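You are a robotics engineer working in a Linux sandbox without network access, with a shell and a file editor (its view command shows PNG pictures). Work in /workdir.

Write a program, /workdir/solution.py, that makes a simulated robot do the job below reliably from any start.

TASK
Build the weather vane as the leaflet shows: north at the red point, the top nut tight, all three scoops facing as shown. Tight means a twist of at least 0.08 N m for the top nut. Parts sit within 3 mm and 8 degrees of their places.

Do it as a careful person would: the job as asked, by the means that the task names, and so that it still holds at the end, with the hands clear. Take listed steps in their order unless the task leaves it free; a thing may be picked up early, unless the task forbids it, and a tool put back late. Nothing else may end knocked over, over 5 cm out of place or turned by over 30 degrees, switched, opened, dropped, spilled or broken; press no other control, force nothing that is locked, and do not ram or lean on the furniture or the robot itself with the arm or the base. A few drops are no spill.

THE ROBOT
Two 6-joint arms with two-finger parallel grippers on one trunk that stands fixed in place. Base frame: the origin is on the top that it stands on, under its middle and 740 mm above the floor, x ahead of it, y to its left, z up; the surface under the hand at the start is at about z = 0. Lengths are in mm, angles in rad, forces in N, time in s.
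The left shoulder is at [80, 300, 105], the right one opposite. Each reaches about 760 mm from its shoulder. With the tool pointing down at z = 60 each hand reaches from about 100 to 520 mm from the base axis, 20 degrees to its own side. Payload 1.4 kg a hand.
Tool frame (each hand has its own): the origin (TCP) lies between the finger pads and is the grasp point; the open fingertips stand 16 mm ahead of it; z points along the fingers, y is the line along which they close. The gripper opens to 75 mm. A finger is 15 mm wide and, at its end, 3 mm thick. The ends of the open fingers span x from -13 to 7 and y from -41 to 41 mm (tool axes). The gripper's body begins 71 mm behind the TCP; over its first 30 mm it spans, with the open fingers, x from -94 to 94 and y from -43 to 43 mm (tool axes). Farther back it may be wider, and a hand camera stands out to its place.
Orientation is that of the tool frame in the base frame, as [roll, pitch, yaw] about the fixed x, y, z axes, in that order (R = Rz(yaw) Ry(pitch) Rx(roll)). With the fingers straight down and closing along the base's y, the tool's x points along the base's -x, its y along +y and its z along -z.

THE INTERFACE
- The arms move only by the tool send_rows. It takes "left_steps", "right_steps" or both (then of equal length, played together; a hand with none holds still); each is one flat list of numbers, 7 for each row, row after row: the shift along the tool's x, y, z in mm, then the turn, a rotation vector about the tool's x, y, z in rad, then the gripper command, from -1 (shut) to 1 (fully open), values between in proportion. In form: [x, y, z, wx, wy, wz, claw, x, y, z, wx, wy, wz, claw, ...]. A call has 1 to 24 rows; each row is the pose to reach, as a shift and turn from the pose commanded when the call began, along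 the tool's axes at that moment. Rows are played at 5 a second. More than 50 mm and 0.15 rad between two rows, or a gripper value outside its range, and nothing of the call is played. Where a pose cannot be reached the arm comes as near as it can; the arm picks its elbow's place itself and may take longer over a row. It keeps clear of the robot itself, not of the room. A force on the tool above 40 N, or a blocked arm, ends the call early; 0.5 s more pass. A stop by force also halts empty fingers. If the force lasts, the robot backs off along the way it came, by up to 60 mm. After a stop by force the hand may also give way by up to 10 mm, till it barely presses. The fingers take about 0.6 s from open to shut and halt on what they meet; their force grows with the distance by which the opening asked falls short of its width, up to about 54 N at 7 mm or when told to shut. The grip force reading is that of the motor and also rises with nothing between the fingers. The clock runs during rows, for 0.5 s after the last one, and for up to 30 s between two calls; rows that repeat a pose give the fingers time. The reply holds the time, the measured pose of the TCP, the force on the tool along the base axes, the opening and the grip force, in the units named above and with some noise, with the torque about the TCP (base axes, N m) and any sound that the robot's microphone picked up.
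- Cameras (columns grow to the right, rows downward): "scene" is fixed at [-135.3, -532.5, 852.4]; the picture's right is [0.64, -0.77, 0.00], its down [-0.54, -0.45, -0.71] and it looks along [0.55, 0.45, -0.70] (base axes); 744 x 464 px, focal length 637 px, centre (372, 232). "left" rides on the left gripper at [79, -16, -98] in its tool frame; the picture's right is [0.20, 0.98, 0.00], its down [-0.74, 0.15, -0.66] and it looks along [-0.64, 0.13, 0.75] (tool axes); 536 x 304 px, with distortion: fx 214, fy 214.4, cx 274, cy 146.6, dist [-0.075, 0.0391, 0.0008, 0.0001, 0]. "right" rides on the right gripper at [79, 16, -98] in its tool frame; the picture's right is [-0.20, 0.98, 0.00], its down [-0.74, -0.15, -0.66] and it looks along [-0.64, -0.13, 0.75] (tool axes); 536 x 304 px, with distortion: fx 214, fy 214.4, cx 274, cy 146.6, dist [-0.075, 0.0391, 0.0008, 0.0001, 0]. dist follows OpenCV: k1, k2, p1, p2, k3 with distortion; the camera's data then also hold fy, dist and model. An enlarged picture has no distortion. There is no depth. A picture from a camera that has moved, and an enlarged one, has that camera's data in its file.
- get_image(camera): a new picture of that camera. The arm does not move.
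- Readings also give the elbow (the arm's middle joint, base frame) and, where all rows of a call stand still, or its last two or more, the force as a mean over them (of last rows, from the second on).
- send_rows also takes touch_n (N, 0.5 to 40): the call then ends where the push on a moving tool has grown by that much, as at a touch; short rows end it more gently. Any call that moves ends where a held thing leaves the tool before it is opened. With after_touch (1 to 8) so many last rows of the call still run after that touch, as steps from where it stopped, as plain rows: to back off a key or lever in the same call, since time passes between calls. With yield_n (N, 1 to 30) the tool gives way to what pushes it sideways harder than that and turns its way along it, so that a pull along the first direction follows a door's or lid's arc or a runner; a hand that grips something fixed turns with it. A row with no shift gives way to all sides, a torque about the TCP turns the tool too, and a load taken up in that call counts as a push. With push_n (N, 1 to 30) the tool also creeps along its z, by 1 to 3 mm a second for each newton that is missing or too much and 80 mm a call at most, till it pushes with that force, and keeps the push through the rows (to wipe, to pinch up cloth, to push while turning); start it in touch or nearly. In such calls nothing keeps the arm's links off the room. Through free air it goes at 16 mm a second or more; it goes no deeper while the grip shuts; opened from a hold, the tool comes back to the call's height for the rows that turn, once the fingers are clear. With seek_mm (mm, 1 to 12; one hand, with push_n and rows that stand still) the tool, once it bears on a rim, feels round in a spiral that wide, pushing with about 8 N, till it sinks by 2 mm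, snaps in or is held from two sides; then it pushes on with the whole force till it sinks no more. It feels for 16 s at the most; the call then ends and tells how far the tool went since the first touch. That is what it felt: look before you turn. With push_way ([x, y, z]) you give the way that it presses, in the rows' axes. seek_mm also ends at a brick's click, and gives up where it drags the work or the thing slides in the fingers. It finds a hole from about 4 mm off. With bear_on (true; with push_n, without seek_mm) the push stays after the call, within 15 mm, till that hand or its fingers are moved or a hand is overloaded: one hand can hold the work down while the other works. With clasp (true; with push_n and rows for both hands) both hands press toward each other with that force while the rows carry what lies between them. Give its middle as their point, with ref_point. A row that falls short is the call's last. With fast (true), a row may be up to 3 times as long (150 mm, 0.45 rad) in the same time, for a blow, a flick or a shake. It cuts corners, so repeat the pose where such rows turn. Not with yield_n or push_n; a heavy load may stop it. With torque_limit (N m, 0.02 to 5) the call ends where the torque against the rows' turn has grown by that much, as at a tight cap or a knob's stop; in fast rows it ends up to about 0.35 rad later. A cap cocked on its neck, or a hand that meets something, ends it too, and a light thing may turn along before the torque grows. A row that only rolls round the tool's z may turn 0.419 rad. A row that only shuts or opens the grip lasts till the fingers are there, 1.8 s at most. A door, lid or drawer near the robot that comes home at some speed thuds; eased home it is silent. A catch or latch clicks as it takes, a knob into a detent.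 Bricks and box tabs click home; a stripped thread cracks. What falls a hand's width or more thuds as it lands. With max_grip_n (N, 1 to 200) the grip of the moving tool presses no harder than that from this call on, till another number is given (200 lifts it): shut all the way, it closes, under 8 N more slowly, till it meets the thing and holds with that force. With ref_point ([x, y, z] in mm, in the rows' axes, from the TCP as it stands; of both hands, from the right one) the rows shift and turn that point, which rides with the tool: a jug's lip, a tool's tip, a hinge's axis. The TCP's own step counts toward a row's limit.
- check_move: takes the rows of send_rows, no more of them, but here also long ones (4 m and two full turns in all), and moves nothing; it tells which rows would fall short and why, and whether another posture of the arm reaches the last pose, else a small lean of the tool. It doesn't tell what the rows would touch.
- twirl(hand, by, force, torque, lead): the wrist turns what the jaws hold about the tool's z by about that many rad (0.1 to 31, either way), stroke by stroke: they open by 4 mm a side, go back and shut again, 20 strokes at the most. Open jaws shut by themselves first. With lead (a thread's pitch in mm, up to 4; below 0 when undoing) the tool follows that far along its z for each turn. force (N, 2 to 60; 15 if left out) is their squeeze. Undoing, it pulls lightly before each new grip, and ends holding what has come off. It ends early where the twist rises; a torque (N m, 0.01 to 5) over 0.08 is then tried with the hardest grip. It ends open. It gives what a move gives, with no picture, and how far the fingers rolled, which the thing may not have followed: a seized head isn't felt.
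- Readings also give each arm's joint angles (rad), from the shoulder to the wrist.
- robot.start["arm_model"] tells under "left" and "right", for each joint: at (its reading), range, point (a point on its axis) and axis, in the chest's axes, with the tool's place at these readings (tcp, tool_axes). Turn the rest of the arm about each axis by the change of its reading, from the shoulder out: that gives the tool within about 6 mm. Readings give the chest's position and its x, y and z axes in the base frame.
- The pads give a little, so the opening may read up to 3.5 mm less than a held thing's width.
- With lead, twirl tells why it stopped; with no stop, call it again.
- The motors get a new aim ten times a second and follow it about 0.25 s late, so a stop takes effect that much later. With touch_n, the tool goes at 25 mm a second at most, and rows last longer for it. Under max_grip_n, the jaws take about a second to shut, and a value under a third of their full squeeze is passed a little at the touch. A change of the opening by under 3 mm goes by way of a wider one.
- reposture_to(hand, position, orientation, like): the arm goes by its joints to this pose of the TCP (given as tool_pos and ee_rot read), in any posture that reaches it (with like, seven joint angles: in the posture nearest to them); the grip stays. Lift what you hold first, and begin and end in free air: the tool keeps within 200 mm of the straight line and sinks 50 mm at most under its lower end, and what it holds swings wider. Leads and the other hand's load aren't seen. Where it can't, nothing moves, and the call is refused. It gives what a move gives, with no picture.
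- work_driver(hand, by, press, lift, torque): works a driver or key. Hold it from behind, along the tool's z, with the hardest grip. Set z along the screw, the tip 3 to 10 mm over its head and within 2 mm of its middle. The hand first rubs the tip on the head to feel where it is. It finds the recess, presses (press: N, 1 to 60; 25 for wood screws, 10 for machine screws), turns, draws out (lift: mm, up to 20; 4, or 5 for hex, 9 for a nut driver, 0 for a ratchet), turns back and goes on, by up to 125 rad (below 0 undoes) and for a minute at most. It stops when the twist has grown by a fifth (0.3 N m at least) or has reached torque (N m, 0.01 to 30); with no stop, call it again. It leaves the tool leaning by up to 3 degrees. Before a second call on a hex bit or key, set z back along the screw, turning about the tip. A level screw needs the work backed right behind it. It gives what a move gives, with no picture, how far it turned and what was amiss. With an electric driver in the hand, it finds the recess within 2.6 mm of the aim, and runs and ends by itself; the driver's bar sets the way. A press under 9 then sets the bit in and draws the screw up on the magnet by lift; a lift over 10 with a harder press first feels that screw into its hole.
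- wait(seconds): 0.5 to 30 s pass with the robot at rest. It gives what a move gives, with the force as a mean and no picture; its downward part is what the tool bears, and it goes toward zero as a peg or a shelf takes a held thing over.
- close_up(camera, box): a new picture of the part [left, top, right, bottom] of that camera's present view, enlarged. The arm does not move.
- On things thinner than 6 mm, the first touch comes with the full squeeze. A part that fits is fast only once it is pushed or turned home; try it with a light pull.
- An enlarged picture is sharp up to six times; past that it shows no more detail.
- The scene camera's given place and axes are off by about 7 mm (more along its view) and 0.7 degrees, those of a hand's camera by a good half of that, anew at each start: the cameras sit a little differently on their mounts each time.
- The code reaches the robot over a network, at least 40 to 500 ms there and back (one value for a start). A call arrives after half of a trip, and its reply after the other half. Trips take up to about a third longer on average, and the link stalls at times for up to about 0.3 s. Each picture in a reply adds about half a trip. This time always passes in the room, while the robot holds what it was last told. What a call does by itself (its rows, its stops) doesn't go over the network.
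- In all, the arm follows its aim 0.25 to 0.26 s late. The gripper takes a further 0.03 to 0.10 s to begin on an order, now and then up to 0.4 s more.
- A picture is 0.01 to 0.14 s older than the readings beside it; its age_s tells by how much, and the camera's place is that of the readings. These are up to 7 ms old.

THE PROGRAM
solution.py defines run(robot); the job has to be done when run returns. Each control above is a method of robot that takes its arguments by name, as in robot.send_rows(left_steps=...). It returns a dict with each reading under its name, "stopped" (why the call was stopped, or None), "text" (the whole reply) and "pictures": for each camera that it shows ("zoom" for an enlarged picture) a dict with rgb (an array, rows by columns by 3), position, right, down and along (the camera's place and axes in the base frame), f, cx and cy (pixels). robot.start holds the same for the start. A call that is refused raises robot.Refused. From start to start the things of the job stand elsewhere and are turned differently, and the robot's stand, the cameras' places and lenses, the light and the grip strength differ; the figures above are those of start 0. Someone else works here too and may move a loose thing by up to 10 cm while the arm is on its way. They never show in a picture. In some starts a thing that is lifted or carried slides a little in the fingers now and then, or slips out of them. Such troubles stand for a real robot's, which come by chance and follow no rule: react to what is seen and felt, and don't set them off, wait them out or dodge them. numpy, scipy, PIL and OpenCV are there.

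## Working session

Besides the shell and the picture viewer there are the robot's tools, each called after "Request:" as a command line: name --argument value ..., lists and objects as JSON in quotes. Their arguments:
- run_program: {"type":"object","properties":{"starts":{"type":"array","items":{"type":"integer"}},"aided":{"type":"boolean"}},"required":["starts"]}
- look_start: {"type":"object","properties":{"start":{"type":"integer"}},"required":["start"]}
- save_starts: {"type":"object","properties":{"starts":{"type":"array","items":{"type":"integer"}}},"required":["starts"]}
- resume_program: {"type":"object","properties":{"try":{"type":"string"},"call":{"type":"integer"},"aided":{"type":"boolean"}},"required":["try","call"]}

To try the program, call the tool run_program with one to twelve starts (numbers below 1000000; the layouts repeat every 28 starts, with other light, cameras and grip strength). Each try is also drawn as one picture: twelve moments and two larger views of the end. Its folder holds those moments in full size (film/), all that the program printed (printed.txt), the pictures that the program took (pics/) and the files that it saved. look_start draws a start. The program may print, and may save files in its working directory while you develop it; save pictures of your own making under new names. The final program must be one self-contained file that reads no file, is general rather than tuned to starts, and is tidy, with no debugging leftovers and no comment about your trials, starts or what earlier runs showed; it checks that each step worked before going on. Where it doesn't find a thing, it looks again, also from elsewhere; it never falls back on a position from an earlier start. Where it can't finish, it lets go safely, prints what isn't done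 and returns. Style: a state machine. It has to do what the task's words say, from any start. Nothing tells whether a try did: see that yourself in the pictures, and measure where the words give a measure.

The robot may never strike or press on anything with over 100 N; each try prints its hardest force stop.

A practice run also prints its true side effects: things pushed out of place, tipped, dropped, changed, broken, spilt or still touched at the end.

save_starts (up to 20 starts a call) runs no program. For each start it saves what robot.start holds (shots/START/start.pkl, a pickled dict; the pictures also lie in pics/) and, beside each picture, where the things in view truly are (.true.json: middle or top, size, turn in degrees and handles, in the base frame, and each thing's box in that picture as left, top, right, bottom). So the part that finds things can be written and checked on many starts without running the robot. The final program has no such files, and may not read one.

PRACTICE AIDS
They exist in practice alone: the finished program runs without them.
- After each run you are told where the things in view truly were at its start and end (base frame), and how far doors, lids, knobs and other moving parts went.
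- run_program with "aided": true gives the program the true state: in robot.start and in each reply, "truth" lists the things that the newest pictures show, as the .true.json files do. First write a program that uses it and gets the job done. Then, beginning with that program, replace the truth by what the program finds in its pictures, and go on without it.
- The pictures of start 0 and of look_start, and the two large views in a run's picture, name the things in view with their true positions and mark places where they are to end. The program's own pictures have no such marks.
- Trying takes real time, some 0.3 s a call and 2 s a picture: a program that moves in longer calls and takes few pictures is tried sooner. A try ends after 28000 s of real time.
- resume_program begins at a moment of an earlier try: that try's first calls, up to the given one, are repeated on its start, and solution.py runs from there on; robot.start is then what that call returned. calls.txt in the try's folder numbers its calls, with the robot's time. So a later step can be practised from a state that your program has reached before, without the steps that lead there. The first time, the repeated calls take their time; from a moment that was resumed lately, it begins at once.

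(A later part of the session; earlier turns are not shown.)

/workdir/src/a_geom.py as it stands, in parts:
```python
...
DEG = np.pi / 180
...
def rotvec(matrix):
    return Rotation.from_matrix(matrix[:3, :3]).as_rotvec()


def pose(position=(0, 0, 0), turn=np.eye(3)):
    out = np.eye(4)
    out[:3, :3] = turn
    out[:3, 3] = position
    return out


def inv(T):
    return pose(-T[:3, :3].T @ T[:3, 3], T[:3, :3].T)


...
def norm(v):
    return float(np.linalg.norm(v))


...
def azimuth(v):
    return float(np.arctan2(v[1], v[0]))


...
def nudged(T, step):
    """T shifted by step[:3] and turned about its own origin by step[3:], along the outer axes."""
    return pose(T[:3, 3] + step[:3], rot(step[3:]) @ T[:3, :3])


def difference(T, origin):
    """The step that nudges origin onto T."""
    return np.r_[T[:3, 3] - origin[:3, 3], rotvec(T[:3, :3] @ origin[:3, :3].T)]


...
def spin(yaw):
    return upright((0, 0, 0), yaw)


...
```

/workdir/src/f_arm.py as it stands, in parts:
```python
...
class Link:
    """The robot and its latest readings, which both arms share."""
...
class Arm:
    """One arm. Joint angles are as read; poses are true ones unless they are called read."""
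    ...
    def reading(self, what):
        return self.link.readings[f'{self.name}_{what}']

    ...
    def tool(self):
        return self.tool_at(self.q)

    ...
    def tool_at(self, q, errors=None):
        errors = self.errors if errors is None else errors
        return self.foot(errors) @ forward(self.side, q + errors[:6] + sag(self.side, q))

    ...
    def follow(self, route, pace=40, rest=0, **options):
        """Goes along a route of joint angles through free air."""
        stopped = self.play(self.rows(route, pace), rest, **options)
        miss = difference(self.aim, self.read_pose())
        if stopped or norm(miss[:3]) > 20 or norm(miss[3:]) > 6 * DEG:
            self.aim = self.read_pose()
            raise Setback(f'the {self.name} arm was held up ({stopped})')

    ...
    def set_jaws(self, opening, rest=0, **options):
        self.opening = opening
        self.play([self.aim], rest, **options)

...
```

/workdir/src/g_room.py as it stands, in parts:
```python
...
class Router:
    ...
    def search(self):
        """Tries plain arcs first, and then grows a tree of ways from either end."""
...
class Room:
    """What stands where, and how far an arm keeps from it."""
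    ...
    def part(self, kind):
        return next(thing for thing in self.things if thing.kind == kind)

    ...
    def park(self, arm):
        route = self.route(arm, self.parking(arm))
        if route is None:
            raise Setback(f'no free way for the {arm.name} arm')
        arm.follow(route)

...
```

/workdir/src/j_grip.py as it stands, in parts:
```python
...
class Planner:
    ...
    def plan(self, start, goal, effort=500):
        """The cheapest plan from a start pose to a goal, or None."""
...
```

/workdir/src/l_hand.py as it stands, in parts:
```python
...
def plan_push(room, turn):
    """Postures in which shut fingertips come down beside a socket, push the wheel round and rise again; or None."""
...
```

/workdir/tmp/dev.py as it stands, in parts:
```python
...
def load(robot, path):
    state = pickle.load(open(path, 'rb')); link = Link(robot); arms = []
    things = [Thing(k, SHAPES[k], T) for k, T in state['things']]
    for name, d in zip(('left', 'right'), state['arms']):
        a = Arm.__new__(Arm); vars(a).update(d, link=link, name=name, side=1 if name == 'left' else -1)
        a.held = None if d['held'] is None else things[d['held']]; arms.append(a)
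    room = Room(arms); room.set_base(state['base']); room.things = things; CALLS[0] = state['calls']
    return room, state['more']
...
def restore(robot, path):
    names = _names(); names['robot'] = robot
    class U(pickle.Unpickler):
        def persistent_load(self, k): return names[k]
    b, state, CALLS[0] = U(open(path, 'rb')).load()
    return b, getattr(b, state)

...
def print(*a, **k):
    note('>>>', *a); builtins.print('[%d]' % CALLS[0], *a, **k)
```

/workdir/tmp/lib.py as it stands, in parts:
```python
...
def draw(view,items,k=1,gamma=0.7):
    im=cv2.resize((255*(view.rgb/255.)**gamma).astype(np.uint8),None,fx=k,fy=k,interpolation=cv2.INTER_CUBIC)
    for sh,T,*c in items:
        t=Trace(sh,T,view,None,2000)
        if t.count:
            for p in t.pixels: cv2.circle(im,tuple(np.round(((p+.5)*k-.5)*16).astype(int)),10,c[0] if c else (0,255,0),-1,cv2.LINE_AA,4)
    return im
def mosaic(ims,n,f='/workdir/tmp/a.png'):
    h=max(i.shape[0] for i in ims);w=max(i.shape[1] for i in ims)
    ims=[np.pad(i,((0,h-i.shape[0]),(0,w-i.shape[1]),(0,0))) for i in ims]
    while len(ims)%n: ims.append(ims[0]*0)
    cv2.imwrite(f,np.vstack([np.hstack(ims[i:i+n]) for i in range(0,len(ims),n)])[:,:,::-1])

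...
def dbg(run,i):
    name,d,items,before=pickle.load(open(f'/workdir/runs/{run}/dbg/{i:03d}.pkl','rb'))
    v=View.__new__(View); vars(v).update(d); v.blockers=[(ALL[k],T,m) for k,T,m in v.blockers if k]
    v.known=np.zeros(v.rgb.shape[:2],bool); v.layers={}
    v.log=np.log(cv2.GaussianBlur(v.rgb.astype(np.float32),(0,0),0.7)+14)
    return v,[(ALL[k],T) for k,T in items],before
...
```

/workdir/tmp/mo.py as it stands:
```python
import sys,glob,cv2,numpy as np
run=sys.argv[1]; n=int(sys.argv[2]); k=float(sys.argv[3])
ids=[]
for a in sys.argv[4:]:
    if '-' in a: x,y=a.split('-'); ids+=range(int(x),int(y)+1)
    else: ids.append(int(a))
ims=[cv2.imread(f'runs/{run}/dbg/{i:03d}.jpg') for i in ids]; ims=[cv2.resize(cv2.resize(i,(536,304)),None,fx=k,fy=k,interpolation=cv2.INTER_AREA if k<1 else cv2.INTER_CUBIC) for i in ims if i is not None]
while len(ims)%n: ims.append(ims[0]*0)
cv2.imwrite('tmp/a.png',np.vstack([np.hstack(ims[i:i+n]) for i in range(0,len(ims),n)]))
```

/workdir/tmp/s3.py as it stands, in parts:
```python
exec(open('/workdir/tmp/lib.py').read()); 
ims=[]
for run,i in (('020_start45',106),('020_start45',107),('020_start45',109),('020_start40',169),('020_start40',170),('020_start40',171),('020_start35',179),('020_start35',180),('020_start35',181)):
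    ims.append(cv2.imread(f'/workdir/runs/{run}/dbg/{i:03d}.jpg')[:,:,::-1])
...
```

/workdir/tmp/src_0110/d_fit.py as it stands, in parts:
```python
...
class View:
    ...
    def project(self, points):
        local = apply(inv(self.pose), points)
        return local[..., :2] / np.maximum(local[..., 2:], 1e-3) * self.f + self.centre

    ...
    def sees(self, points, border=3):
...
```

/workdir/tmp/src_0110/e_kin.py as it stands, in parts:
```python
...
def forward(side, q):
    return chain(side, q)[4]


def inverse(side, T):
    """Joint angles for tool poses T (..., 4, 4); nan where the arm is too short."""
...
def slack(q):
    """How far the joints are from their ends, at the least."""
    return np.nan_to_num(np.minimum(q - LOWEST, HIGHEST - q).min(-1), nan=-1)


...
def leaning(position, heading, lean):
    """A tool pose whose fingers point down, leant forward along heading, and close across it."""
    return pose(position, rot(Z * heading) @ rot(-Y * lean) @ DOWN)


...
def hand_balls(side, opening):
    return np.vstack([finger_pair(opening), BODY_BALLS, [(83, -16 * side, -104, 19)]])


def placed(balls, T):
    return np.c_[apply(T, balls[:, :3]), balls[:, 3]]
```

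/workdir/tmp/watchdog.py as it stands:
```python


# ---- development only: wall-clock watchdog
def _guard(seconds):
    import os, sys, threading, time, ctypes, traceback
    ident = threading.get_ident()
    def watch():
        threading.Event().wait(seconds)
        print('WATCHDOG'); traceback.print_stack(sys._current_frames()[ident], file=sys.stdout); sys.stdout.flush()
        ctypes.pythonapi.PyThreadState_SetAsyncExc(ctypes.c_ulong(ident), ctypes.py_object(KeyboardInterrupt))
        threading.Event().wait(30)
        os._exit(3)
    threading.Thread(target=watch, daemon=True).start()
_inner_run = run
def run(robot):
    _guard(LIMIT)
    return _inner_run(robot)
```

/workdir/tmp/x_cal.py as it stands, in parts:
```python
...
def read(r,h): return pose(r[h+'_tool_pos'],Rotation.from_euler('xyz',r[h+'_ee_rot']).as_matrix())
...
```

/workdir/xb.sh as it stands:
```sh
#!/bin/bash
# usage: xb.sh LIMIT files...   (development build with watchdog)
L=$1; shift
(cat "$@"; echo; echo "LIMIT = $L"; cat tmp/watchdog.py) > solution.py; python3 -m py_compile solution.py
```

View /workdir/tmp/a.png

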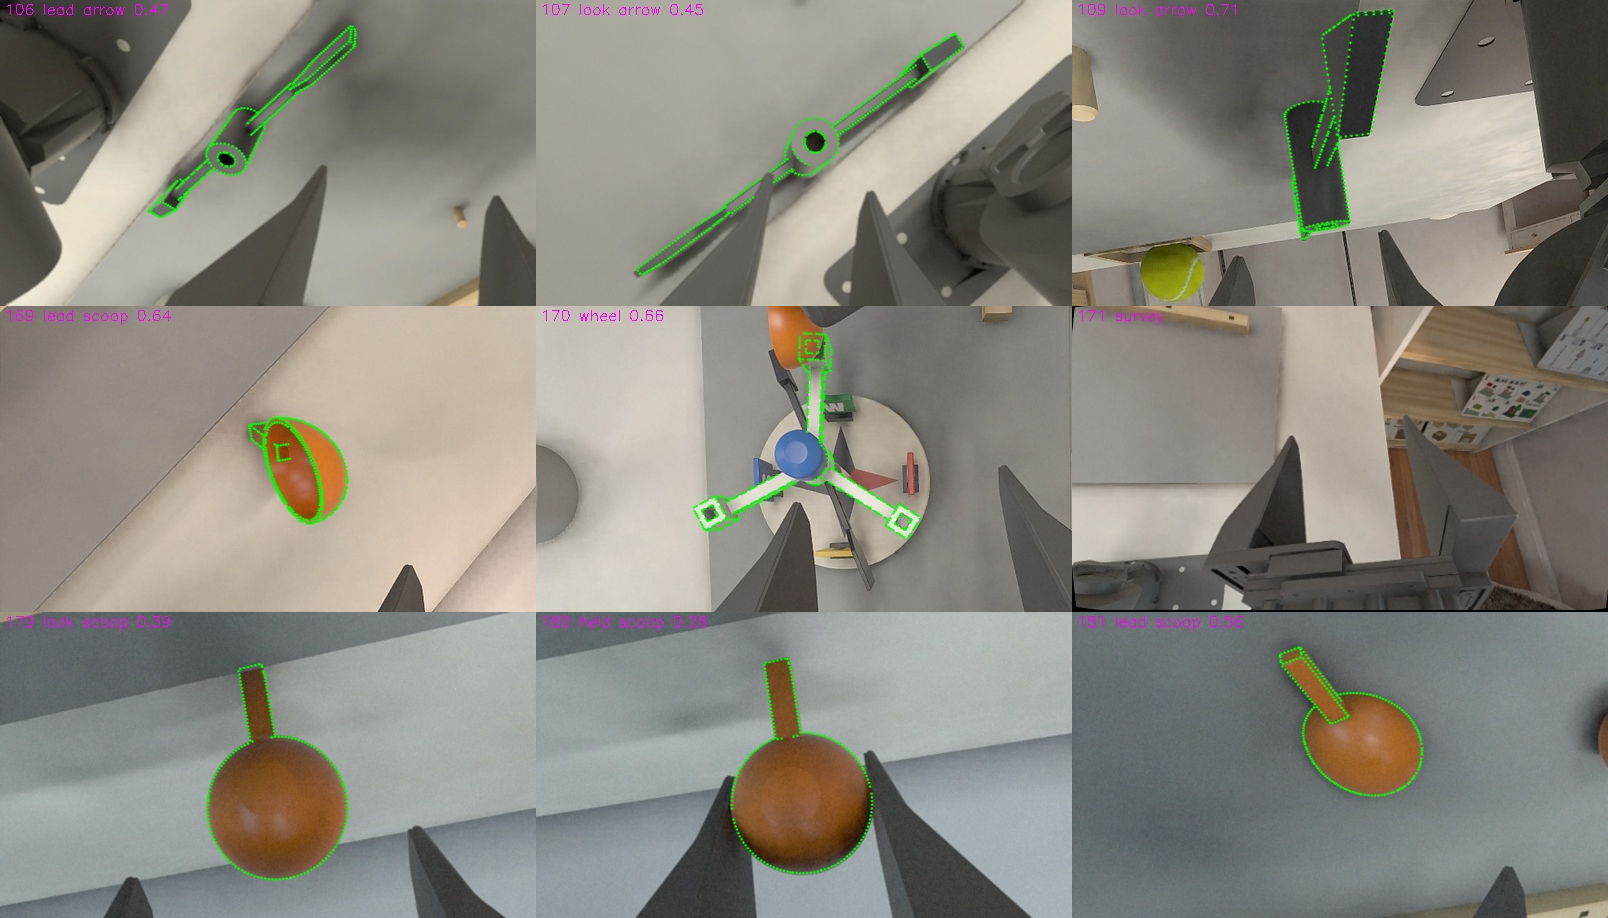

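```bash
cd /workdir
cat > tmp/x3.py <<'E'

def probe(robot, arm, T, out, tag):
    step = difference(T, arm.aim); poses = np.array([nudged(arm.aim, step * k / 24) for k in range(1, 25)])
    q = inverse(arm.side, poses)
    if slack(q).min() < 0.03: return False
    rows = [float(v) for P in poses for D in [inv(arm.aim) @ P] for v in (*D[:3, 3], *rotvec(D), arm.opening / 37.5 - 1)]
    try: text = robot.check_move(**{arm.name + '_steps': rows})['text']
    except robot.Refused as e: text = 'REFUSED ' + str(e)
    o = [a for a in ARMS if a is not arm][0]
    out.append((tag, arm.side, q, o.q, arm.opening, o.opening, text)); return True
def run(robot):
    global ARMS
    link = Link(robot); ARMS = L, R = [Arm(link, 'left'), Arm(link, 'right')]; room = Room(ARMS); rnd = np.random.default_rng(0); out = []
    for a in ARMS: room.park(a)
    L.set_jaws(40); R.set_jaws(40)
    L.follow([inverse(1, leaning((260, 300, 150), 0, 0))])
    n = 0
    for _ in range(5000):
        a = rnd.uniform(-1.5, 1.5); r = rnd.uniform(60, 130)
        n += probe(robot, L, leaning((60 + r * np.cos(a), 300 + r * np.sin(a), rnd.uniform(20, 120)), rnd.uniform(-2.5, 2.5), rnd.uniform(-0.5, 0.7)), out, 'own')
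        if n >= 60: break
    room.park(L)
    R.follow([inverse(-1, leaning((260, 100, 260), 1.1, 0.8))]); n = 0
    for _ in range(5000):
        a = rnd.uniform(-1.5, 1.0); r = rnd.uniform(60, 130)
        n += probe(robot, R, leaning((60 + r * np.cos(a), 300 + r * np.sin(a), rnd.uniform(20, 120)), rnd.uniform(0.5, 2.5), rnd.uniform(0.2, 1.2)), out, 'other')
        if n >= 50: break
    R.follow([inverse(-1, leaning((330, -150, 290), 1.0, 1.3))])
    L.follow([inverse(1, leaning((330, 0, 290), -1.0, 1.3))]); n = 0
    for _ in range(5000):
        n += probe(robot, R, leaning(np.array([330, 0, 290]) + rnd.normal(0, 10, 3), rnd.uniform(0.3, 1.9), rnd.uniform(0.6, 1.8)) @ spin(rnd.uniform(-1.7, 1.7)), out, 'hands')
        if n >= 70: break
    pickle.dump(out, open('probe.pkl', 'wb'))
    for o in out[::45]: builtins.print(o[0], o[-1][:420])
E
./xb.sh 900 src/*.py tmp/dev.py tmp/x3.py
```

```text
(no output)
```

Request:
run_program --starts '[0]' --aided true

```text
start 0: the program ran to its end; ended at 48 s after 189 calls; force stops 0; side effects: none; picture: runs/021_start0/film.png
truly, at the start (base frame, mm): north sign middle [465.0, 250.0, 38.0], turned -90.0 degrees; east sign middle [465.0, 390.0, 38.0], turned -90.0 degrees; south sign middle [465.0, 180.0, 38.0], turned -90.0 degrees; west sign middle [465.0, 320.0, 38.0], turned -90.0 degrees; mast sleeve middle [369.0, 196.0, 44.0], turned -12.0 degrees; wind arrow middle [186.0, 103.0, 34.0], turned 103.0 degrees; three-armed wheel middle [553.0, -355.0, 18.0], turned 7.0 degrees; wind scoop middle [317.0, -227.0, 19.0], turned 78.0 degrees; wind scoop middle [361.0, -262.0, 19.0], turned 117.0 degrees; wind scoop middle [402.0, -390.0, 19.0], turned 91.0 degrees; top nut middle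 [210.0, -149.0, 22.0], turned -34.0 degrees; tennis ball middle [357.0, 515.0, 33.0], turned 96.0 degrees; weather vane leaflet middle [661.0, 218.0, 133.0], turned -88.0 degrees; grey play board middle [360.0, 0.0, 16.0], turned -90.0 degrees; compass base middle [320.0, 0.0, 90.0], turned -90.0 degrees
truly, at the end (base frame, mm): north sign middle [465.0, 250.0, 38.0], turned -90.0 degrees; east sign middle [465.0, 390.0, 38.0], turned -90.0 degrees; south sign middle [465.0, 180.0, 38.0], turned -90.0 degrees; west sign middle [465.0, 320.0, 38.0], turned -90.0 degrees; mast sleeve middle [369.0, 196.0, 44.0], turned -12.0 degrees; wind arrow middle [186.0, 103.0, 34.0], turned 103.0 degrees; three-armed wheel middle [553.0, -355.0, 18.0], turned 7.0 degrees; wind scoop middle [317.0, -227.0, 19.0], turned 78.0 degrees; wind scoop middle [361.0, -262.0, 19.0], turned 117.0 degrees; wind scoop middle [402.0, -390.0, 19.0], turned 91.0 degrees; compass base middle [320.0, 0.0, 90.0], turned -90.0 degrees; grey play board middle [360.0, 0.0, 16.0], turned -90.0 degrees; weather vane leaflet middle [661.0, 218.0, 133.0], turned -88.0 degrees
own left hand would fall short: row 14, 15, 16, 17, 18, 19, 20, 21, 22, 23, 24 (row 14: the arm would meet the robot's body; short by 4.0 mm and 0.017 rad; no clear posture reaches the last pose from here; it does with the tool turned by [-0.192, 0.14, -0.105] rad about the base axes)
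own left hand would fall short: row 21, 22, 23, 24 (row 21: the arm would meet the robot's body; short by 10.0 mm and 0.087 rad; no clear posture reaches the last pose from here)
other right hand would fall short: row 21, 22, 23, 24 (row 21: the arm would meet the other arm; short by 6.0 mm and 0.017 rad; no clear posture reaches the last pose from here)
hands every row is in reach
```

```bash
cd /workdir; cat > tmp/s4.py <<'E'
exec(open('/workdir/tmp/lib.py').read())
out=pickle.load(open('/workdir/runs/021_start0/probe.pkl','rb'))
def hb(side,q,op):
    return placed(hand_balls(side,op),forward(side,q))
res=collections.defaultdict(list)
for tag,side,q,oq,op,oop,text in out:
    m=re.search(r'\(row (\d+): ([^;]*);',text); k=int(m.group(1))-1 if m else None
    def gap(qq):
        b=hb(side,qq,op)
        if tag=='hands':
            o=hb(-side,oq,oop); D=np.linalg.norm(b[:,None,:3]-o[:,:3],axis=2)-b[:,3:]-o[:,3]; i,j=np.unravel_index(D.argmin(),D.shape); return D.min(),len(b)-i,len(b)-j
        g=np.maximum(np.linalg.norm(b[:,:2]-[60,300],axis=1)-62,b[:,2]-165)-b[:,3]; return g.min(),len(b)-g.argmin(),b[g.argmin(),2]
    if k is None: res[tag,'free'].append(min(gap(x) for x in q))
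    else: res[tag,m.group(2)].append((gap(q[k-1])[0],)+gap(q[k]))
for k,v in res.items():
    print(k,len(v)); v=sorted(v,key=lambda x:x[0] if k[1]=='free' else -x[1]); print('  ',' '.join(str(tuple(int(round(y)) for y in x)).replace(' ','') for x in v[:30]))
E
python3 tmp/s4.py
```

```text
('own', "the arm would meet the robot's body") 36
   (27,22,101,86) (19,18,42,91) (18,15,1,199) (14,11,165,84) (14,10,1,194) (12,8,101,88) (6,3,1,187) (9,1,106,130) (6,1,16,145) (8,1,106,110) (6,0,1,184) (5,0,101,78) (5,-1,42,143) (3,-2,1,182) (3,-2,12,141) (0,-4,1,180) (-2,-5,111,165) (0,-7,1,177) (-6,-7,1,167) (-8,-8,2,99) (-7,-9,12,149) (-5,-9,42,129) (-5,-10,42,157) (-7,-10,106,153) (-5,-11,1,173) (-5,-12,1,172) (-7,-12,42,135) (-5,-12,1,172) (-9,-13,111,162) (-7,-13,1,171)
('own', 'free') 24
   (-21,1,149) (-17,1,164) (-14,44,162) (-11,12,165) (-10,106,159) (-7,1,177) (-6,106,171) (-5,12,162) (1,1,185) (3,1,186) (4,43,113) (5,165,60) (5,165,104) (6,1,186) (9,106,83) (10,108,126) (10,42,146) (12,101,89) (17,106,77) (19,106,175) (28,165,88) (34,101,97) (35,1,219) (36,111,75)
('other', 'the arm would meet the other arm') 25
   (12,4,106,182) (7,-1,169,104) (0,-3,109,110) (4,-5,106,94) (-2,-5,12,139) (2,-6,169,68) (1,-6,169,122) (-4,-7,109,149) (-7,-10,109,141) (-4,-11,109,128) (-7,-11,110,157) (-5,-12,107,152) (-5,-13,106,138) (-6,-14,115,148) (-9,-14,110,139) (-7,-15,108,128) (-7,-15,109,135) (-9,-16,110,141) (-10,-16,116,159) (-7,-16,115,160) (-9,-16,110,137) (-9,-17,107,157) (-10,-18,106,154) (-16,-25,106,154) (-17,-26,107,151)
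('other', 'free') 15
   (-9,169,98) (-4,169,91) (-2,108,110) (6,110,151) (8,119,171) (9,110,143) (10,46,155) (15,110,157) (16,108,92) (16,107,113) (18,51,179) (20,110,142) (20,169,94) (25,110,135) (31,105,82)
('other', "the arm would meet the robot's body") 10
   (46,41,169,65) (35,26,105,51) (16,12,110,166) (15,8,108,111) (16,5,46,169) (5,2,110,154) (3,-3,110,152) (-4,-11,110,167) (-2,-12,39,165) (-7,-15,110,148)
('hands', 'free') 70
   (-27,11,46) (-23,107,48) (-22,38,46) (-22,50,44) (-21,12,51) (-20,46,51) (-20,40,46) (-19,106,55) (-18,114,42) (-16,45,51) (-15,111,59) (-15,46,46) (-15,46,46) (-14,51,48) (-14,111,59) (-12,123,55) (-12,58,59) (-12,124,57) (-12,58,58) (-12,120,63) (-11,125,63) (-11,132,52) (-11,59,59) (-11,120,59) (-11,63,58) (-10,124,62) (-9,124,66) (-9,62,63) (-9,120,71) (-8,124,68)
```

```bash
cd /workdir; cat tmp/mk.py | head -48; cat > tmp/ck.py <<'E'
exec(open('/workdir/tmp/lib.py').read()); 
exec(open('/workdir/tmp/dev.py').read().split('import builtins\ndef print')[0])
def note(*a): print(*a)
def show(*a): pass
class Rb:
    class Refused(Exception): pass
def ck(run,pat):
    return restore(Rb(),sorted(glob.glob(f'/workdir/runs/{run}/st/{pat}*'))[0])[0]
E
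cat > tmp/s5.py <<'E'
exec(open('/workdir/tmp/ck.py').read())
b=ck('020_start40','0497_turn'); arm,q=plan_push(b.room,b.plan.turn); print(arm.name, azimuth(b.room.part('wheel').pose[:3,0])/DEG)
for x in q[::2]: print(x, arm.tool_at(x)[:3,3])
for p in ('0502','0503_rec','0506'):
    b=ck('020_start40',p); a=b.room.arms[1]; print(p,a.q,a.tool[:3,3],a.link.readings['right_joint angles'],a.reading('contact_force'),a.reading('wrist_torque'),a.link.readings['text'][:300] if p=='0502' else '')
E
python3 tmp/s5.py
```

```text
# kinematic dry run of the state machine: python3 mk.py STATE.pkl   (run inside a scratch folder)
import sys,glob,pickle,time; sys.path[:0]=['/workdir/tmp']
from mock import Mock
for _f in sorted(glob.glob('/workdir/src/*.py'))+['/workdir/tmp/dev.py']: exec(compile(open(_f).read(),_f,'exec'))
show=report=lambda *a,**k:None
LINES=[]
print=builtins.print
def note(*a): LINES.append(' '.join(map(str,a)))
CUR=['']; SPENT={}; LAST=[time.process_time()]
def checkpoint(b,state):
    SPENT[CUR[0]]=SPENT.get(CUR[0],0)+time.process_time()-LAST[0]; LAST[0]=time.process_time(); CUR[0]=state.__name__; B[0]=b; STROKES[0]=0
B=[None]; STROKES=[0]
class M(Mock):
    def send_rows(s,**k):
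        r=Mock.send_rows(s,**k)
        for h in ('left','right'):
            if h+'_steps' in k:
                r[h+'_wrist_torque']=[0,0,0]
                if k[h+'_steps'][-1]==-1:
                    arm=B[0].room.arms[h=='right']
                    r[h+'_grip_width']=25 if CUR[0]=='tighten' else 0 if CUR[0]=='turn' else B[0].plan.width-1.5
                    if CUR[0]=='tighten': STROKES[0]+=1; r[h+'_wrist_torque']=[0,0,0.2*(STROKES[0]>50)]
        return r
survey=lambda *a,**k:None
def inspect(room,thing):
    centre, size = thing.centre, norm(thing.shape.half)
    for arm in sorted(room.arms, key=lambda a: norm(centre[:2] - [60, 300 * a.side])):
        eyes, _, elevation, distance = room.around(centre, (150 + size / 2, 300), (30 * DEG, 80 * DEG))
        if room.visit(arm, thinned(thing.corners, 12) + 3 * Z, eyes, distance / 200 + np.abs(elevation - 55 * DEG), margin=18, subject=[thing]): break
    return True
look_at=lambda room,arm,thing:thing.pose
fit_held=lambda *a:True
read_wheel=lambda *a:True
anchor=lambda *a:None
sight_fitted=lambda room,arm,thing:Fit(thing.pose,.8)
_sv=side_view
def side_view(*a):
    r=_sv(*a)
    if len(r)<2: note('NO SIDE VIEW')
    return r
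def setup(path):
    m=M(0); st=pickle.load(open(path,'rb'))
    for h,a in zip(('left','right'),st['arms']):
        m.r[h+'_tool_pos']=list(a['aim'][:3,3]); m.r[h+'_ee_rot']=list(Rotation.from_matrix(a['aim'][:3,:3]).as_euler('xyz')); m.r[h+'_grip_width']=a['opening']
        m.M[h]=a['mount']
    m.start=m.r; b=Builder(m); b.room,_=load(m,path); b.calibrated=True
    return m,b

right 120.30492503014503
[ 0.49 -0.15  1.78  0.89  0.7   0.71] [302.57 -71.03 205.79]
[ 0.49 -0.16  1.94  0.75  0.7   0.71] [302.56 -71.04 170.77]
[ 0.52 -0.21  2.04  0.67  0.68  0.67] [288.93 -67.99 155.76]
[ 0.57 -0.24  2.07  0.65  0.65  0.63] [276.4  -62.02 155.76]
[ 0.62 -0.26  2.09  0.62  0.62  0.57] [265.51 -53.4  155.76]
[ 0.68 -0.27  2.1   0.59  0.58  0.52] [256.81 -42.58 155.76]
[ 0.73 -0.26  2.1   0.56  0.55  0.48] [250.74 -30.1  155.76]
[ 0.78 -0.24  2.08  0.53  0.52  0.44] [247.6  -16.58 155.76]
[ 0.81 -0.21  2.06  0.51  0.49  0.41] [247.55  -2.69 155.76]
[ 0.84 -0.16  2.02  0.49  0.47  0.38] [250.59  10.85 155.75]
[ 0.82 -0.19  1.97  0.58  0.49  0.4 ] [248.28   2.17 175.77]
0502 [ 0.81 -0.19  2.02  0.57  0.43  0.39] [253.55 -11.76 154.75] [0.813, -0.194, 0.0, 2.021, 0.569, 1.147, -0.393] [-1.1, -9.9, 4.6] [-0.14, 0.06, -0.04] clock: 1096.6
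left_tool_pos: [386.3, 87.6, 203.3]
left_ee_rot: [3.138, 0.475, 2.077]
left_contact_force: [2.7, 0.5, 0.4]
left_mean force: [3.18, 1.02, 0.18]
left_wrist_torque: [-0.08, 0.15, 0.13]
left_grip_width: 74.7
left_gripper_force: 0.0
left_joint angles: [0.531, 0.258, 0.0, 1.237, 1.23, 1.339,
0503_rec [ 0.77 -0.23  2.01  0.62  0.45  0.45] [257.38 -24.61 165.21] [0.77, -0.227, 0.0, 2.009, 0.618, 1.117, -0.447] [1.0, 0.1, -3.2] [0.01, -0.08, -0.06] 
0506 [ 0.36  0.23  1.35  1.28  0.66 -1.87] [366.01 -37.3  244.29] [0.356, 0.232, 0.0, 1.351, 1.283, 0.911, 1.868] [0.3, 0.5, 0.8] [-0.01, -0.02, -0.04] 
```

```bash
cd /workdir; grep "^stroke\|STATE.*tighten\|>>>.*nut" runs/020_start36/log.txt | awk '/stroke/{printf "%s:%s ", $2, $4; next} {print "\n" $0}' | cut -c1-700; for r in 35 40; do grep "^stroke" runs/020_start$r/log.txt | awk '{printf "%s:%s ", $2, $4} END{print "idle", $6}'; done; grep -B12 -A3 "STATE.*_check_nut" runs/020_start36/log.txt | grep -v anchor | head -14 | cut -c1-190; echo; grep -v "^[0-9]* anchor\|^[0-9]* lead\|survey $\|^[0-9]* wheel\|recover\|choose" runs/020_start40/log.txt | grep -A200 "STATE 0528_locate" | grep "truth\|>>>\|plan\|guide\|check\|held" | head -36 | cut -c1-175
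```

```text
== STATE 0318_tighten_nut t=615 cpu=93
5.6:0.05 5.3:-0.01 4.9:-0.01 4.6:0.01 4.2:0.08 3.8:0.06 3.5:0.01 3.1:0.03 2.8:0.04 2.4:0.05 2.0:-0.03 1.7:-0.1 1.3:-0.03 0.9:0.05 0.6:0.01 0.2:0.03 0:0.24 0:0.04 0:0.2 0:0.11 0:0.11 0:0.23 0:0.07 
>>> Setback: the nut does not come tight.

== STATE 0439_tighten_nut t=935 cpu=94
0:0.07 0:0.17 0:0.1 0:-0.06 0:0.16 0:0.07 0:0.15 0:0.18 
5.7:0.07 5.4:0.04 5.2:0.04 4.9:0.0 4.6:0.04 4.3:-0.01 4.1:-0.04 3.8:0.08 3.5:0.02 3.2:0.04 2.9:0.04 2.7:0.05 2.4:0.06 2.1:0.03 1.8:0.03 1.6:0.06 1.3:0.05 1.0:0.04 0.7:0.02 0.4:0.05 0.2:0.07 0:0.14 0:0.17 idle -0.01
5.6:0.07 5.3:0.01 4.9:0.01 4.6:0.03 4.2:0.02 3.8:0.02 3.5:0.1 3.1:0.07 2.8:0.03 2.4:0.02 2.0:-0.01 1.7:0.01 1.3:0.03 0.9:0.02 0.6:0.03 0.2:-0.03 0:0.13 0:0.15 0:0.08 0:0.25 0:0.24 idle 0.02
130 held nut 0.68 [-0.64 -1.32 -0.19  1.09  0.43 -0.02]
131 held nut 0.68 [-0.64 -1.32 -0.19  1.09  0.43 -0.02]
     truth 311 top nut [320.0, -51.0, 182.0] 0.0 1
134 held nut 0.69 [ 0.22  0.21 -0.17  0.44 -0.08 -0.02]
135 held nut 0.69 [ 0.22  0.21 -0.17  0.44 -0.08 -0.02]
  [313 t607] guide [ 6.5 -2.5] h=4.8 lag [ 3.72 -4.93 10.09 -1.95 -1.45 -0.13] F [ 1.14 -2.3   4.08] w 25.1 17.2 [-0.36  0.96  4.76  0.49  0.26 -0.13]  
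  [314 t610] guide [ 4.46 -2.5 ] h=4.3 lag [ 0.63 -1.86  9.24 -1.6  -1.12  0.24] F [-0.84  0.97  2.37] w 25.1 18.0 [  0.05   2.25   4.35   0.52  -0.   -59.54]  
  [315 t612] guide [ 4.35 -0.  ] h=5.3 lag [ 0.46  1.87  0.87  0.42 -0.22  0.15] F [ 3.7 -4.   4.8] w 25.1 17.4 [  0.52   2.05   5.29   0.5    0.01 -59.88]  
== STATE 0317_check_nut t=615 cpu=93
     truth 318 top nut [320.0, -50.0, 176.0] -59.0 0
137 check nut 0.67 [ 1.03  0.47  0.2  -0.06  0.08  0.2 ]
--
  [469 t1023] guide [ 0. -0.] h=-1.3 lag [ 1.63  0.53 -1.21  0.    0.32 -0.22] F [ 0.5  3.5 -1.2] w 40.0 0.1 [ 1.49  0.58 -1.32  0.    0.35 -0.2 ]  
  [471 t1031] guide [ 0. -1.] h=-1.0 lag [ 0.07 -2.52  3.62 -1.02  0.11  0.17] F [-1.67 -0.52  0.87] w 25.0 17.8 [   0.29   -0.83   -0.97   -0.37    0.14 -129.64]  

>>> Setback: the scoop is not found.
plan scoop right cost 0.8 lean 21 turn 0.0 relay False
     truth 586 wind scoop [555.0, -259.0, 43.0] 141.0 1
200 held scoop 0.55 [ 0.44  0.34 -0.38  0.02  0.27  0.78]
     truth 589 wind scoop [262.0, -30.0, 200.0] -153.0 1
205 held scoop 0.41 [ 0.18 -1.71 -0.8  -0.67  2.14  0.06]
206 held scoop 0.41 [ 0.18 -1.71 -0.8  -0.67  2.14  0.06]
     truth 592 wind scoop [261.0, -29.0, 190.0] -151.0 2
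211 held scoop 0.43 [-0.23 -0.79  0.54  1.36 -1.41 -0.05]
212 held scoop 0.43 [-0.23 -0.79  0.54  1.36 -1.41 -0.05]
  [595 t1317] guide [ 8. -3.] h=8.4 lag [ 0.92  0.87 10.11  2.35 -0.95  0.1 ] F [-1.52 -2.66  1.57] w 38.1 28.7 [-4.63 -7.83  8.39 -0.54  1.07 -0.22]  
  [596 t1319] guide [ 0 -3] h=6.8 lag [-0.94 -1.55 15.51  1.73 -1.21 -0.16] F [-0.5  -0.33  9.78] w 38.1 28.8 [-5.16 -6.56  6.83 -0.3   0.44 -0.28]  
  [597 t1324] guide [ 0 -3] h=7.1 lag [-1.14 -0.35 15.81  2.15 -1.34 -0.09] F [-0.31 -0.56  7.92] w 38.1 28.9 [-5.36 -5.33  7.09  0.12  0.31 -0.19]  
>>> Setback: the scoop does not go in.
     truth 599 wind scoop [254.0, -33.0, 197.0] -150.0 1
     truth 599 wind scoop [327.0, 68.0, 171.0] 87.0 0
213 held scoop 0.59 [-0.03  2.    0.5   0.68 -0.25  0.49]
     truth 603 wind scoop [258.0, -29.0, 199.0] -150.0 1
218 held scoop 0.44 [-2.12 -0.42 -0.31  0.35  0.02 -0.34]
219 held scoop 0.44 [-2.12 -0.42 -0.31  0.35  0.02 -0.34]
224 held scoop 0.46 [ 1.63 -2.2   0.14  0.17  0.24  0.41]
225 held scoop 0.46 [ 1.63 -2.2   0.14  0.17  0.24  0.41]
  [609 t1351] guide [ 8. -3.] h=2.4 lag [ 2.03  1.45  2.2   0.97 -0.01  0.43] F [2.49 2.37 2.1 ] w 38.1 29.2 [ 1.04 -3.78  2.44 -1.1   0.9   0.12]  
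  [610 t1354] guide [ 0 -3] h=-2.6 lag [ 3.51  2.53  5.9   1.21 -1.23  0.07] F [1.68 1.02 3.42] w 38.1 28.8 [-0.47 -2.28 -2.56 -0.75  0.39 -0.02]  
  [611 t1355] guide [ 0 -5] h=-3.3 lag [ 6.13  5.68 10.66  2.68 -2.59  0.16] F [ 0.74 -0.98  1.7 ] w 38.1 28.5 [-0.55 -2.39 -3.28 -0.58  0.1   0.01]  
  [612 t1357] guide [ 0. -0.] h=-1.1 lag [ 0.04 -1.37 -1.12 -0.26 -0.23 -0.1 ] F [2.6 1.8 0.8] w 38.1 28.7 [ 0.04 -1.43 -1.1  -0.26 -0.23 -0.09]  
== STATE 0614_check_scoop t=1360 cpu=116
     truth 615 wind scoop [261.0, -27.0, 171.0] -152.0 0
228 check scoop 0.57 [ 0.54 -0.44  0.56 -0.58 -0.89 -0.57]
>>> Setback: the scoop is not found.
plan scoop right cost 2.6 lean 60 turn -180.0 relay False
     truth 721 three-armed wheel [331.0, -10.0, 148.0] -49.0 0
     truth 721 wind scoop [346.0, 62.0, 171.0] 71.0 3
     truth 721 wind scoop [362.0, -50.0, 171.0] -49.0 0
plan scoop right cost 1.7 lean 60 turn 0.0 relay False
     truth 731 wind scoop [562.0, -70.0, 21.0] 65.0 76
```

```bash
cd /workdir; cat > tmp/s6.py <<'E'
exec(open('/workdir/tmp/lib.py').read())
for run in ('020_start36','020_start35','020_start40'):
    L=pickle.load(open(f'/workdir/runs/{run}/log.pkl','rb')); out=[]; tq=[]
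    for what,side,aim,read,r,grip in L:
        n='left' if side==1 else 'right'
        if what.startswith('guide') and ' -1. ' in what.replace(']',' ') and 24<r[n+'_grip_width']<27:
            out.append(difference(read,aim)[5]/DEG); tq.append(r[n+'_wrist_torque'][2])
    print(run,' '.join('%.1f/%.2f'%x for x in zip(out,tq)))
E
python3 tmp/s6.py; grep -n "truth.*scoop" runs/020_start40/log.txt | head -4;  grep -n "lead scoop\|survey $\|STATE.*locate_scoop\|not found" runs/020_start40/log.txt | cut -d: -f2 | cut -c1-22 | tr '\n' '|' | cut -c1-2200
```

```text
020_start36 0.2/0.05 0.2/-0.01 0.1/-0.01 0.2/0.01 0.2/0.08 0.2/0.06 0.2/0.01 0.1/0.03 0.3/0.04 0.3/0.05 0.2/-0.03 -0.3/-0.10 0.6/-0.03 0.1/0.05 0.2/0.01 0.1/0.03 0.3/0.24 0.4/0.04 0.2/0.20 0.1/0.11 0.2/0.11 -0.1/0.23 0.1/0.07 0.3/0.07 0.1/0.17 -0.2/0.10 0.1/-0.06 -0.2/0.16 0.2/0.07 0.0/0.15 0.2/0.18
020_start35 0.5/0.07 0.2/0.04 0.3/0.04 0.2/0.00 0.3/0.04 0.5/-0.01 0.2/-0.04 0.1/0.08 -0.3/0.02 0.1/0.04 0.1/0.04 0.5/0.05 -0.2/0.06 0.2/0.03 0.0/0.03 -0.1/0.06 0.2/0.05 0.2/0.04 -0.1/0.02 -0.1/0.05 0.4/0.07 0.9/0.14 0.9/0.17
020_start40 -0.0/0.07 0.1/0.01 0.3/0.01 0.0/0.03 0.3/0.02 0.1/0.02 0.2/0.10 0.4/0.07 0.2/0.03 0.0/0.02 0.1/-0.01 0.2/0.01 0.4/0.03 0.0/0.02 0.0/0.03 0.5/-0.03 0.5/0.13 0.0/0.15 0.4/0.08 0.1/0.25 0.1/0.24
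9:     truth 2 wind scoop [565.0, -68.0, 9.0] 76.0 76
10:     truth 2 wind scoop [556.0, -260.0, 29.0] 140.0 0
11:     truth 2 wind scoop [488.0, -340.0, 25.0] 75.0 111
112:     truth 129 wind scoop [564.0, -73.0, 8.0] 75.0 75
001 survey |002 lead scoop 0.59 [ |003 lead scoop 0.59 [ |010 survey |017 survey |018 survey |019 survey |020 survey |021 survey |022 survey |023 survey |024 survey |025 survey |079 survey |082 survey |085 survey |== STATE 0429_locate_s|144 lead scoop 0.54 [ |== STATE 0446_locate_s|147 lead scoop 0.59 [ |== STATE 0463_locate_s|150 lead scoop 0.56 [ |== STATE 0495_locate_s|169 lead scoop 0.64 [ |== STATE 0506_locate_s|171 survey |172 survey |173 survey |174 survey |175 survey |176 survey |177 survey |== STATE 0528_locate_s|179 survey |180 survey |181 survey |182 survey |183 survey |184 survey |185 survey |186 survey |187 survey |188 survey |189 survey |190 survey |191 survey |192 survey |193 survey |194 survey |195 survey |196 survey |>>> Setback|== STATE 0575_locate_s|198 lead scoop 0.63 [ |== STATE 0619_locate_s|230 survey |231 survey |232 survey |233 survey |234 survey |235 survey |236 survey |237 survey |238 survey |239 survey |240 survey |241 survey |242 survey |243 survey |244 survey |245 survey |246 survey |247 survey |248 survey |249 survey |250 survey |251 survey |252 survey |253 survey |>>> Setback|== STATE 0688_locate_s|255 survey |256 survey |257 survey |258 survey |259 survey |260 survey |261 survey |262 lead scoop 0.62 [ |263 lead scoop 0.64 [ |== STATE 0757_locate_s|295 survey |296 lead scoop 0.51 [ |297 lead scoop 0.62 [ |== STATE 0765_locate_s|299 lead scoop 0.58 [ |== STATE 0769_locate_s|301 lead scoop 0.57 [ |== STATE 0773_locate_s|303 lead scoop 0.55 [ |== STATE 0777_locate_s|305 lead scoop 0.58 [ |== STATE 0781_locate_s|307 lead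 scoop 0.57 [ |
```

```bash
cd /workdir; cat > tmp/s3.py <<'E'
exec(open('/workdir/tmp/lib.py').read()); 
ims=[]
for i in list(range(230,254)):
    v,_,_=dbg('020_start40',i); im=draw(v,[]).copy(); P=np.array([[564,-73,8.]]); p=v.project(P)[0]
    cv2.circle(im,tuple(np.clip(p,-99,999).astype(int).tolist()),22,(0,255,0) if v.sees(P,25)[0] else (255,0,0),2); cv2.putText(im,str(i),(4,20),0,.7,(255,0,255),2)
    ims.append(cv2.resize(im,None,fx=.5,fy=.5,interpolation=cv2.INTER_AREA))
mosaic(ims,6)
E
python3 tmp/s3.py
```

```text
(no output)
```

View /workdir/tmp/a.png

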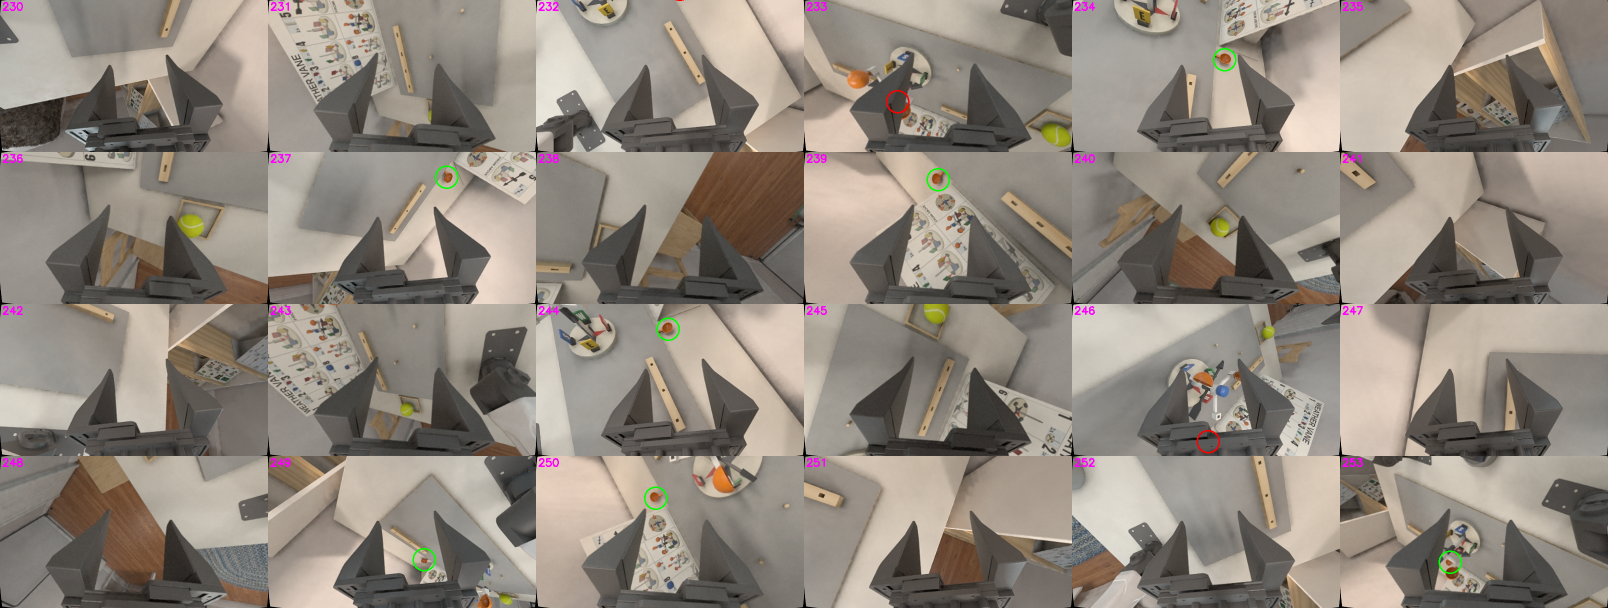

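```bash
cd /workdir; grep -v "^[0-9]* anchor\|^[0-9]* lead\|survey $\|recover\|choose" runs/020_start40/log.txt | grep -A48 "truth 731" | cut -c1-170 | grep -v "STATE" | head -42; cat tmp/mk.py | sed -n 49,80p
```

```text
     truth 731 wind scoop [562.0, -70.0, 21.0] 65.0 76
266 held scoop 0.58 [-0.94  4.58 -0.24 -4.97  1.38 -1.11]
     truth 735 wind scoop [258.0, -5.0, 205.0] -171.0 54
267 wheel 0.57 [-0.46  0.04 -0.19 -0.62 -0.31 -0.07]
268 wheel 0.57 [-0.46  0.04 -0.19 -0.62 -0.31 -0.07]
271 held scoop 0.40 [-1.94 -0.01  0.03 -0.08  0.47 -0.61]
272 held scoop 0.40 [-1.94 -0.01  0.03 -0.08  0.47 -0.61]
     truth 738 wind scoop [261.0, -6.0, 196.0] -170.0 55
273 wheel 0.58 [-0.28  0.08 -0.24 -0.62 -0.32  0.06]
274 wheel 0.58 [-0.28  0.08 -0.24 -0.62 -0.32  0.06]
277 held scoop 0.40 [ 0.06  0.2   0.15  0.72 -0.91 -0.73]
278 held scoop 0.40 [ 0.06  0.2   0.15  0.72 -0.91 -0.73]
  [741 t1668] guide [ 8. -3.] h=-4.9 lag [-2.21 -1.32  0.27  0.71 -0.09 -0.08] F [-2.68 -1.27 -2.02] w 38.1 29.7 [-5.41 -9.29 -4.7  -2.66  1.78 -0.98]  
  [742 t1670] guide [ 0 -3] h=-10.4 lag [-2.08 -1.12  1.62  0.44  0.16  0.22] F [ 1.34 -0.2   1.38] w 38.1 29.1 [ -3.07  -7.46 -10.23  -2.43   1.28  -0.57]  
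  [743 t1672] guide [ 0 -5] h=-12.1 lag [-1.02  3.2   7.75  2.18 -0.48  0.65] F [ 1.15 -0.14  3.25] w 38.1 29.3 [ -2.86  -7.4  -11.83  -2.62   1.39  -0.62]  
  [744 t1673] guide [ 0. -0.] h=-3.5 lag [-1.72 -1.68 -3.5  -0.38  0.47 -0.12] F [ 0.  -0.3 -0.5] w 38.1 29.3 [-1.75 -1.77 -3.5  -0.38  0.47 -0.13]  
     truth 747 wind scoop [208.0, 107.0, 21.0] 98.0 90
     truth 747 wind scoop [350.0, 60.0, 171.0] 66.0 0
     truth 747 wind scoop [357.0, -54.0, 171.0] -54.0 0
279 wheel 0.68 [-0.36  0.18 -0.4  -0.14 -0.09 -4.95]
281 check scoop 0.07 [ 0.31  0.72  3.09  0.25 -0.13 -0.23]
282 wheel 0.63 [ 1.78  0.49 -0.33 -0.08 -0.04 -0.01]
284 check scoop 0.12 [ 0.21  0.17 -2.54  0.04 -0.14  0.29]
285 wheel 0.70 [ 0.74  1.26 -0.24 -0.18 -0.04  0.36]
287 check scoop 0.11 [-0.34  0.36  3.01  0.69  0.08 -0.26]
288 wheel 0.68 [ 0.48  0.69 -0.48  0.    0.14 -0.36]
290 check scoop 0.10 [ 1.32  0.63 13.15  1.21 -1.16 -0.7 ]
291 wheel 0.70 [ 0.44  1.53  0.15 -0.09 -0.03  0.19]
293 check scoop 0.11 [-0.28 -0.31  2.24 -1.23 -0.2   0.08]
>>> Setback: the scoop is not seen at its place.
294 wheel 0.58 [ 1.16  0.96 -0.11 -0.11  0.14  0.01]
>>> Setback: no grip is found for the scoop.
298 wheel 0.60 [-0.13  1.93 -0.16 -0.04  0.15  0.27]
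>>> Setback: no grip is found for the scoop.
300 wheel 0.62 [ 1.43  0.58 -0.23 -0.04  0.21 -0.35]
>>> Setback: no grip is found for the scoop.
302 wheel 0.54 [ 0.57  1.37 -0.36  0.04  0.08  0.13]
>>> Setback: no grip is found for the scoop.
304 wheel 0.63 [ 0.32  1.58 -0.09 -0.12  0.14  0.11]
def layout(n):
    m,b=setup('/workdir/runs/018_start56/cal.pkl'); room=b.room; tr=all_truth(n); rnd=np.random.default_rng(n)
    room.things=[Thing(k,SHAPES[k]) for k in ORDER]
    c=[t for t in tr if 'base' in t['name']][0]['centre']; room.set_base(upright((c[0],c[1],11))); used=[]
    for th in room.things:
        c=[t for t in tr if th.kind in t['name'] and not any(t is u for u in used)]
        if not c:
            th.pose=laid(th.shape,rot(Y*-75*DEG) if th.kind=='scoop' else np.eye(3),np.array([300+50*len(used)%150,-330,11.])); used.append(None); note('GUESS',th.kind); continue
        t=c[0]; used.append(t); place=np.r_[t['centre'][:2],t['foot_top_z'][0]]
        if th.kind=='scoop':
            th.pose=laid(th.shape,rot(Z*(t['yaw']+90)*DEG)@rot(-Y*t['tilt']*DEG),place)
            if t['tilt']>20: th.pose=laid(th.shape,th.pose[:3,:3],np.r_[place[:2],room.floor(place)])
        elif th.kind=='sleeve' and t['tilt']>45: th.pose=laid(th.shape,rot(Z*t['yaw']*DEG)@rot(Y*np.pi/2),np.r_[place[:2],t['centre'][2]-9])
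        elif th.kind=='wheel': th.pose=upright(np.r_[place[:2],max(place[2],room.floor(place))],t['yaw']*DEG)
        else: th.pose=laid(th.shape,rot(Z*(t['yaw']*DEG+(np.pi/2 if th.kind in SIGNS else 0))),place)
    return m,b
def summary(tag,m):
    odd=[l for l in LINES if not l.startswith('stroke') and (not l.startswith('plan') or 'True' in l or float(l.split()[4])>2.8)]
    print(tag,'t%.0f'%m.r['clock'],{k:round(v) for k,v in SPENT.items() if v>12} or '','; '.join(l.replace('plan ','').replace(' turn 0.0','').replace(' relay False','').replace('cost ','').replace('lean ','/').replace('left','L').replace('right','R') for l in odd),flush=True)
if __name__=='__main__':
  for n in sys.argv[1:]:
    LINES.clear(); SPENT.clear(); m,b=layout(int(n)); b.MOST_SETBACKS_A_PART=2
    b.run(b.choose); summary(n,m)
```

```bash
cd /workdir; python3 tmp/mo.py 020_start40 3 0.8 262 263 265 266 271 272; grep "^26[2-6] " runs/020_start40/log.txt
```

```text
262 lead scoop 0.62 [ 25.42   6.14 -30.81  18.23  85.94  -9.62]
263 lead scoop 0.64 [ -5.78   7.36  13.74  68.33 -71.64  90.27]
264 wheel 0.56 [ 1.17  0.89 -0.26 -0.03  0.17 42.9 ]
265 look scoop 0.65 [ 2.08 -2.53 -0.24 -0.15  0.08  0.04]
266 held scoop 0.58 [-0.94  4.58 -0.24 -4.97  1.38 -1.11]
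```

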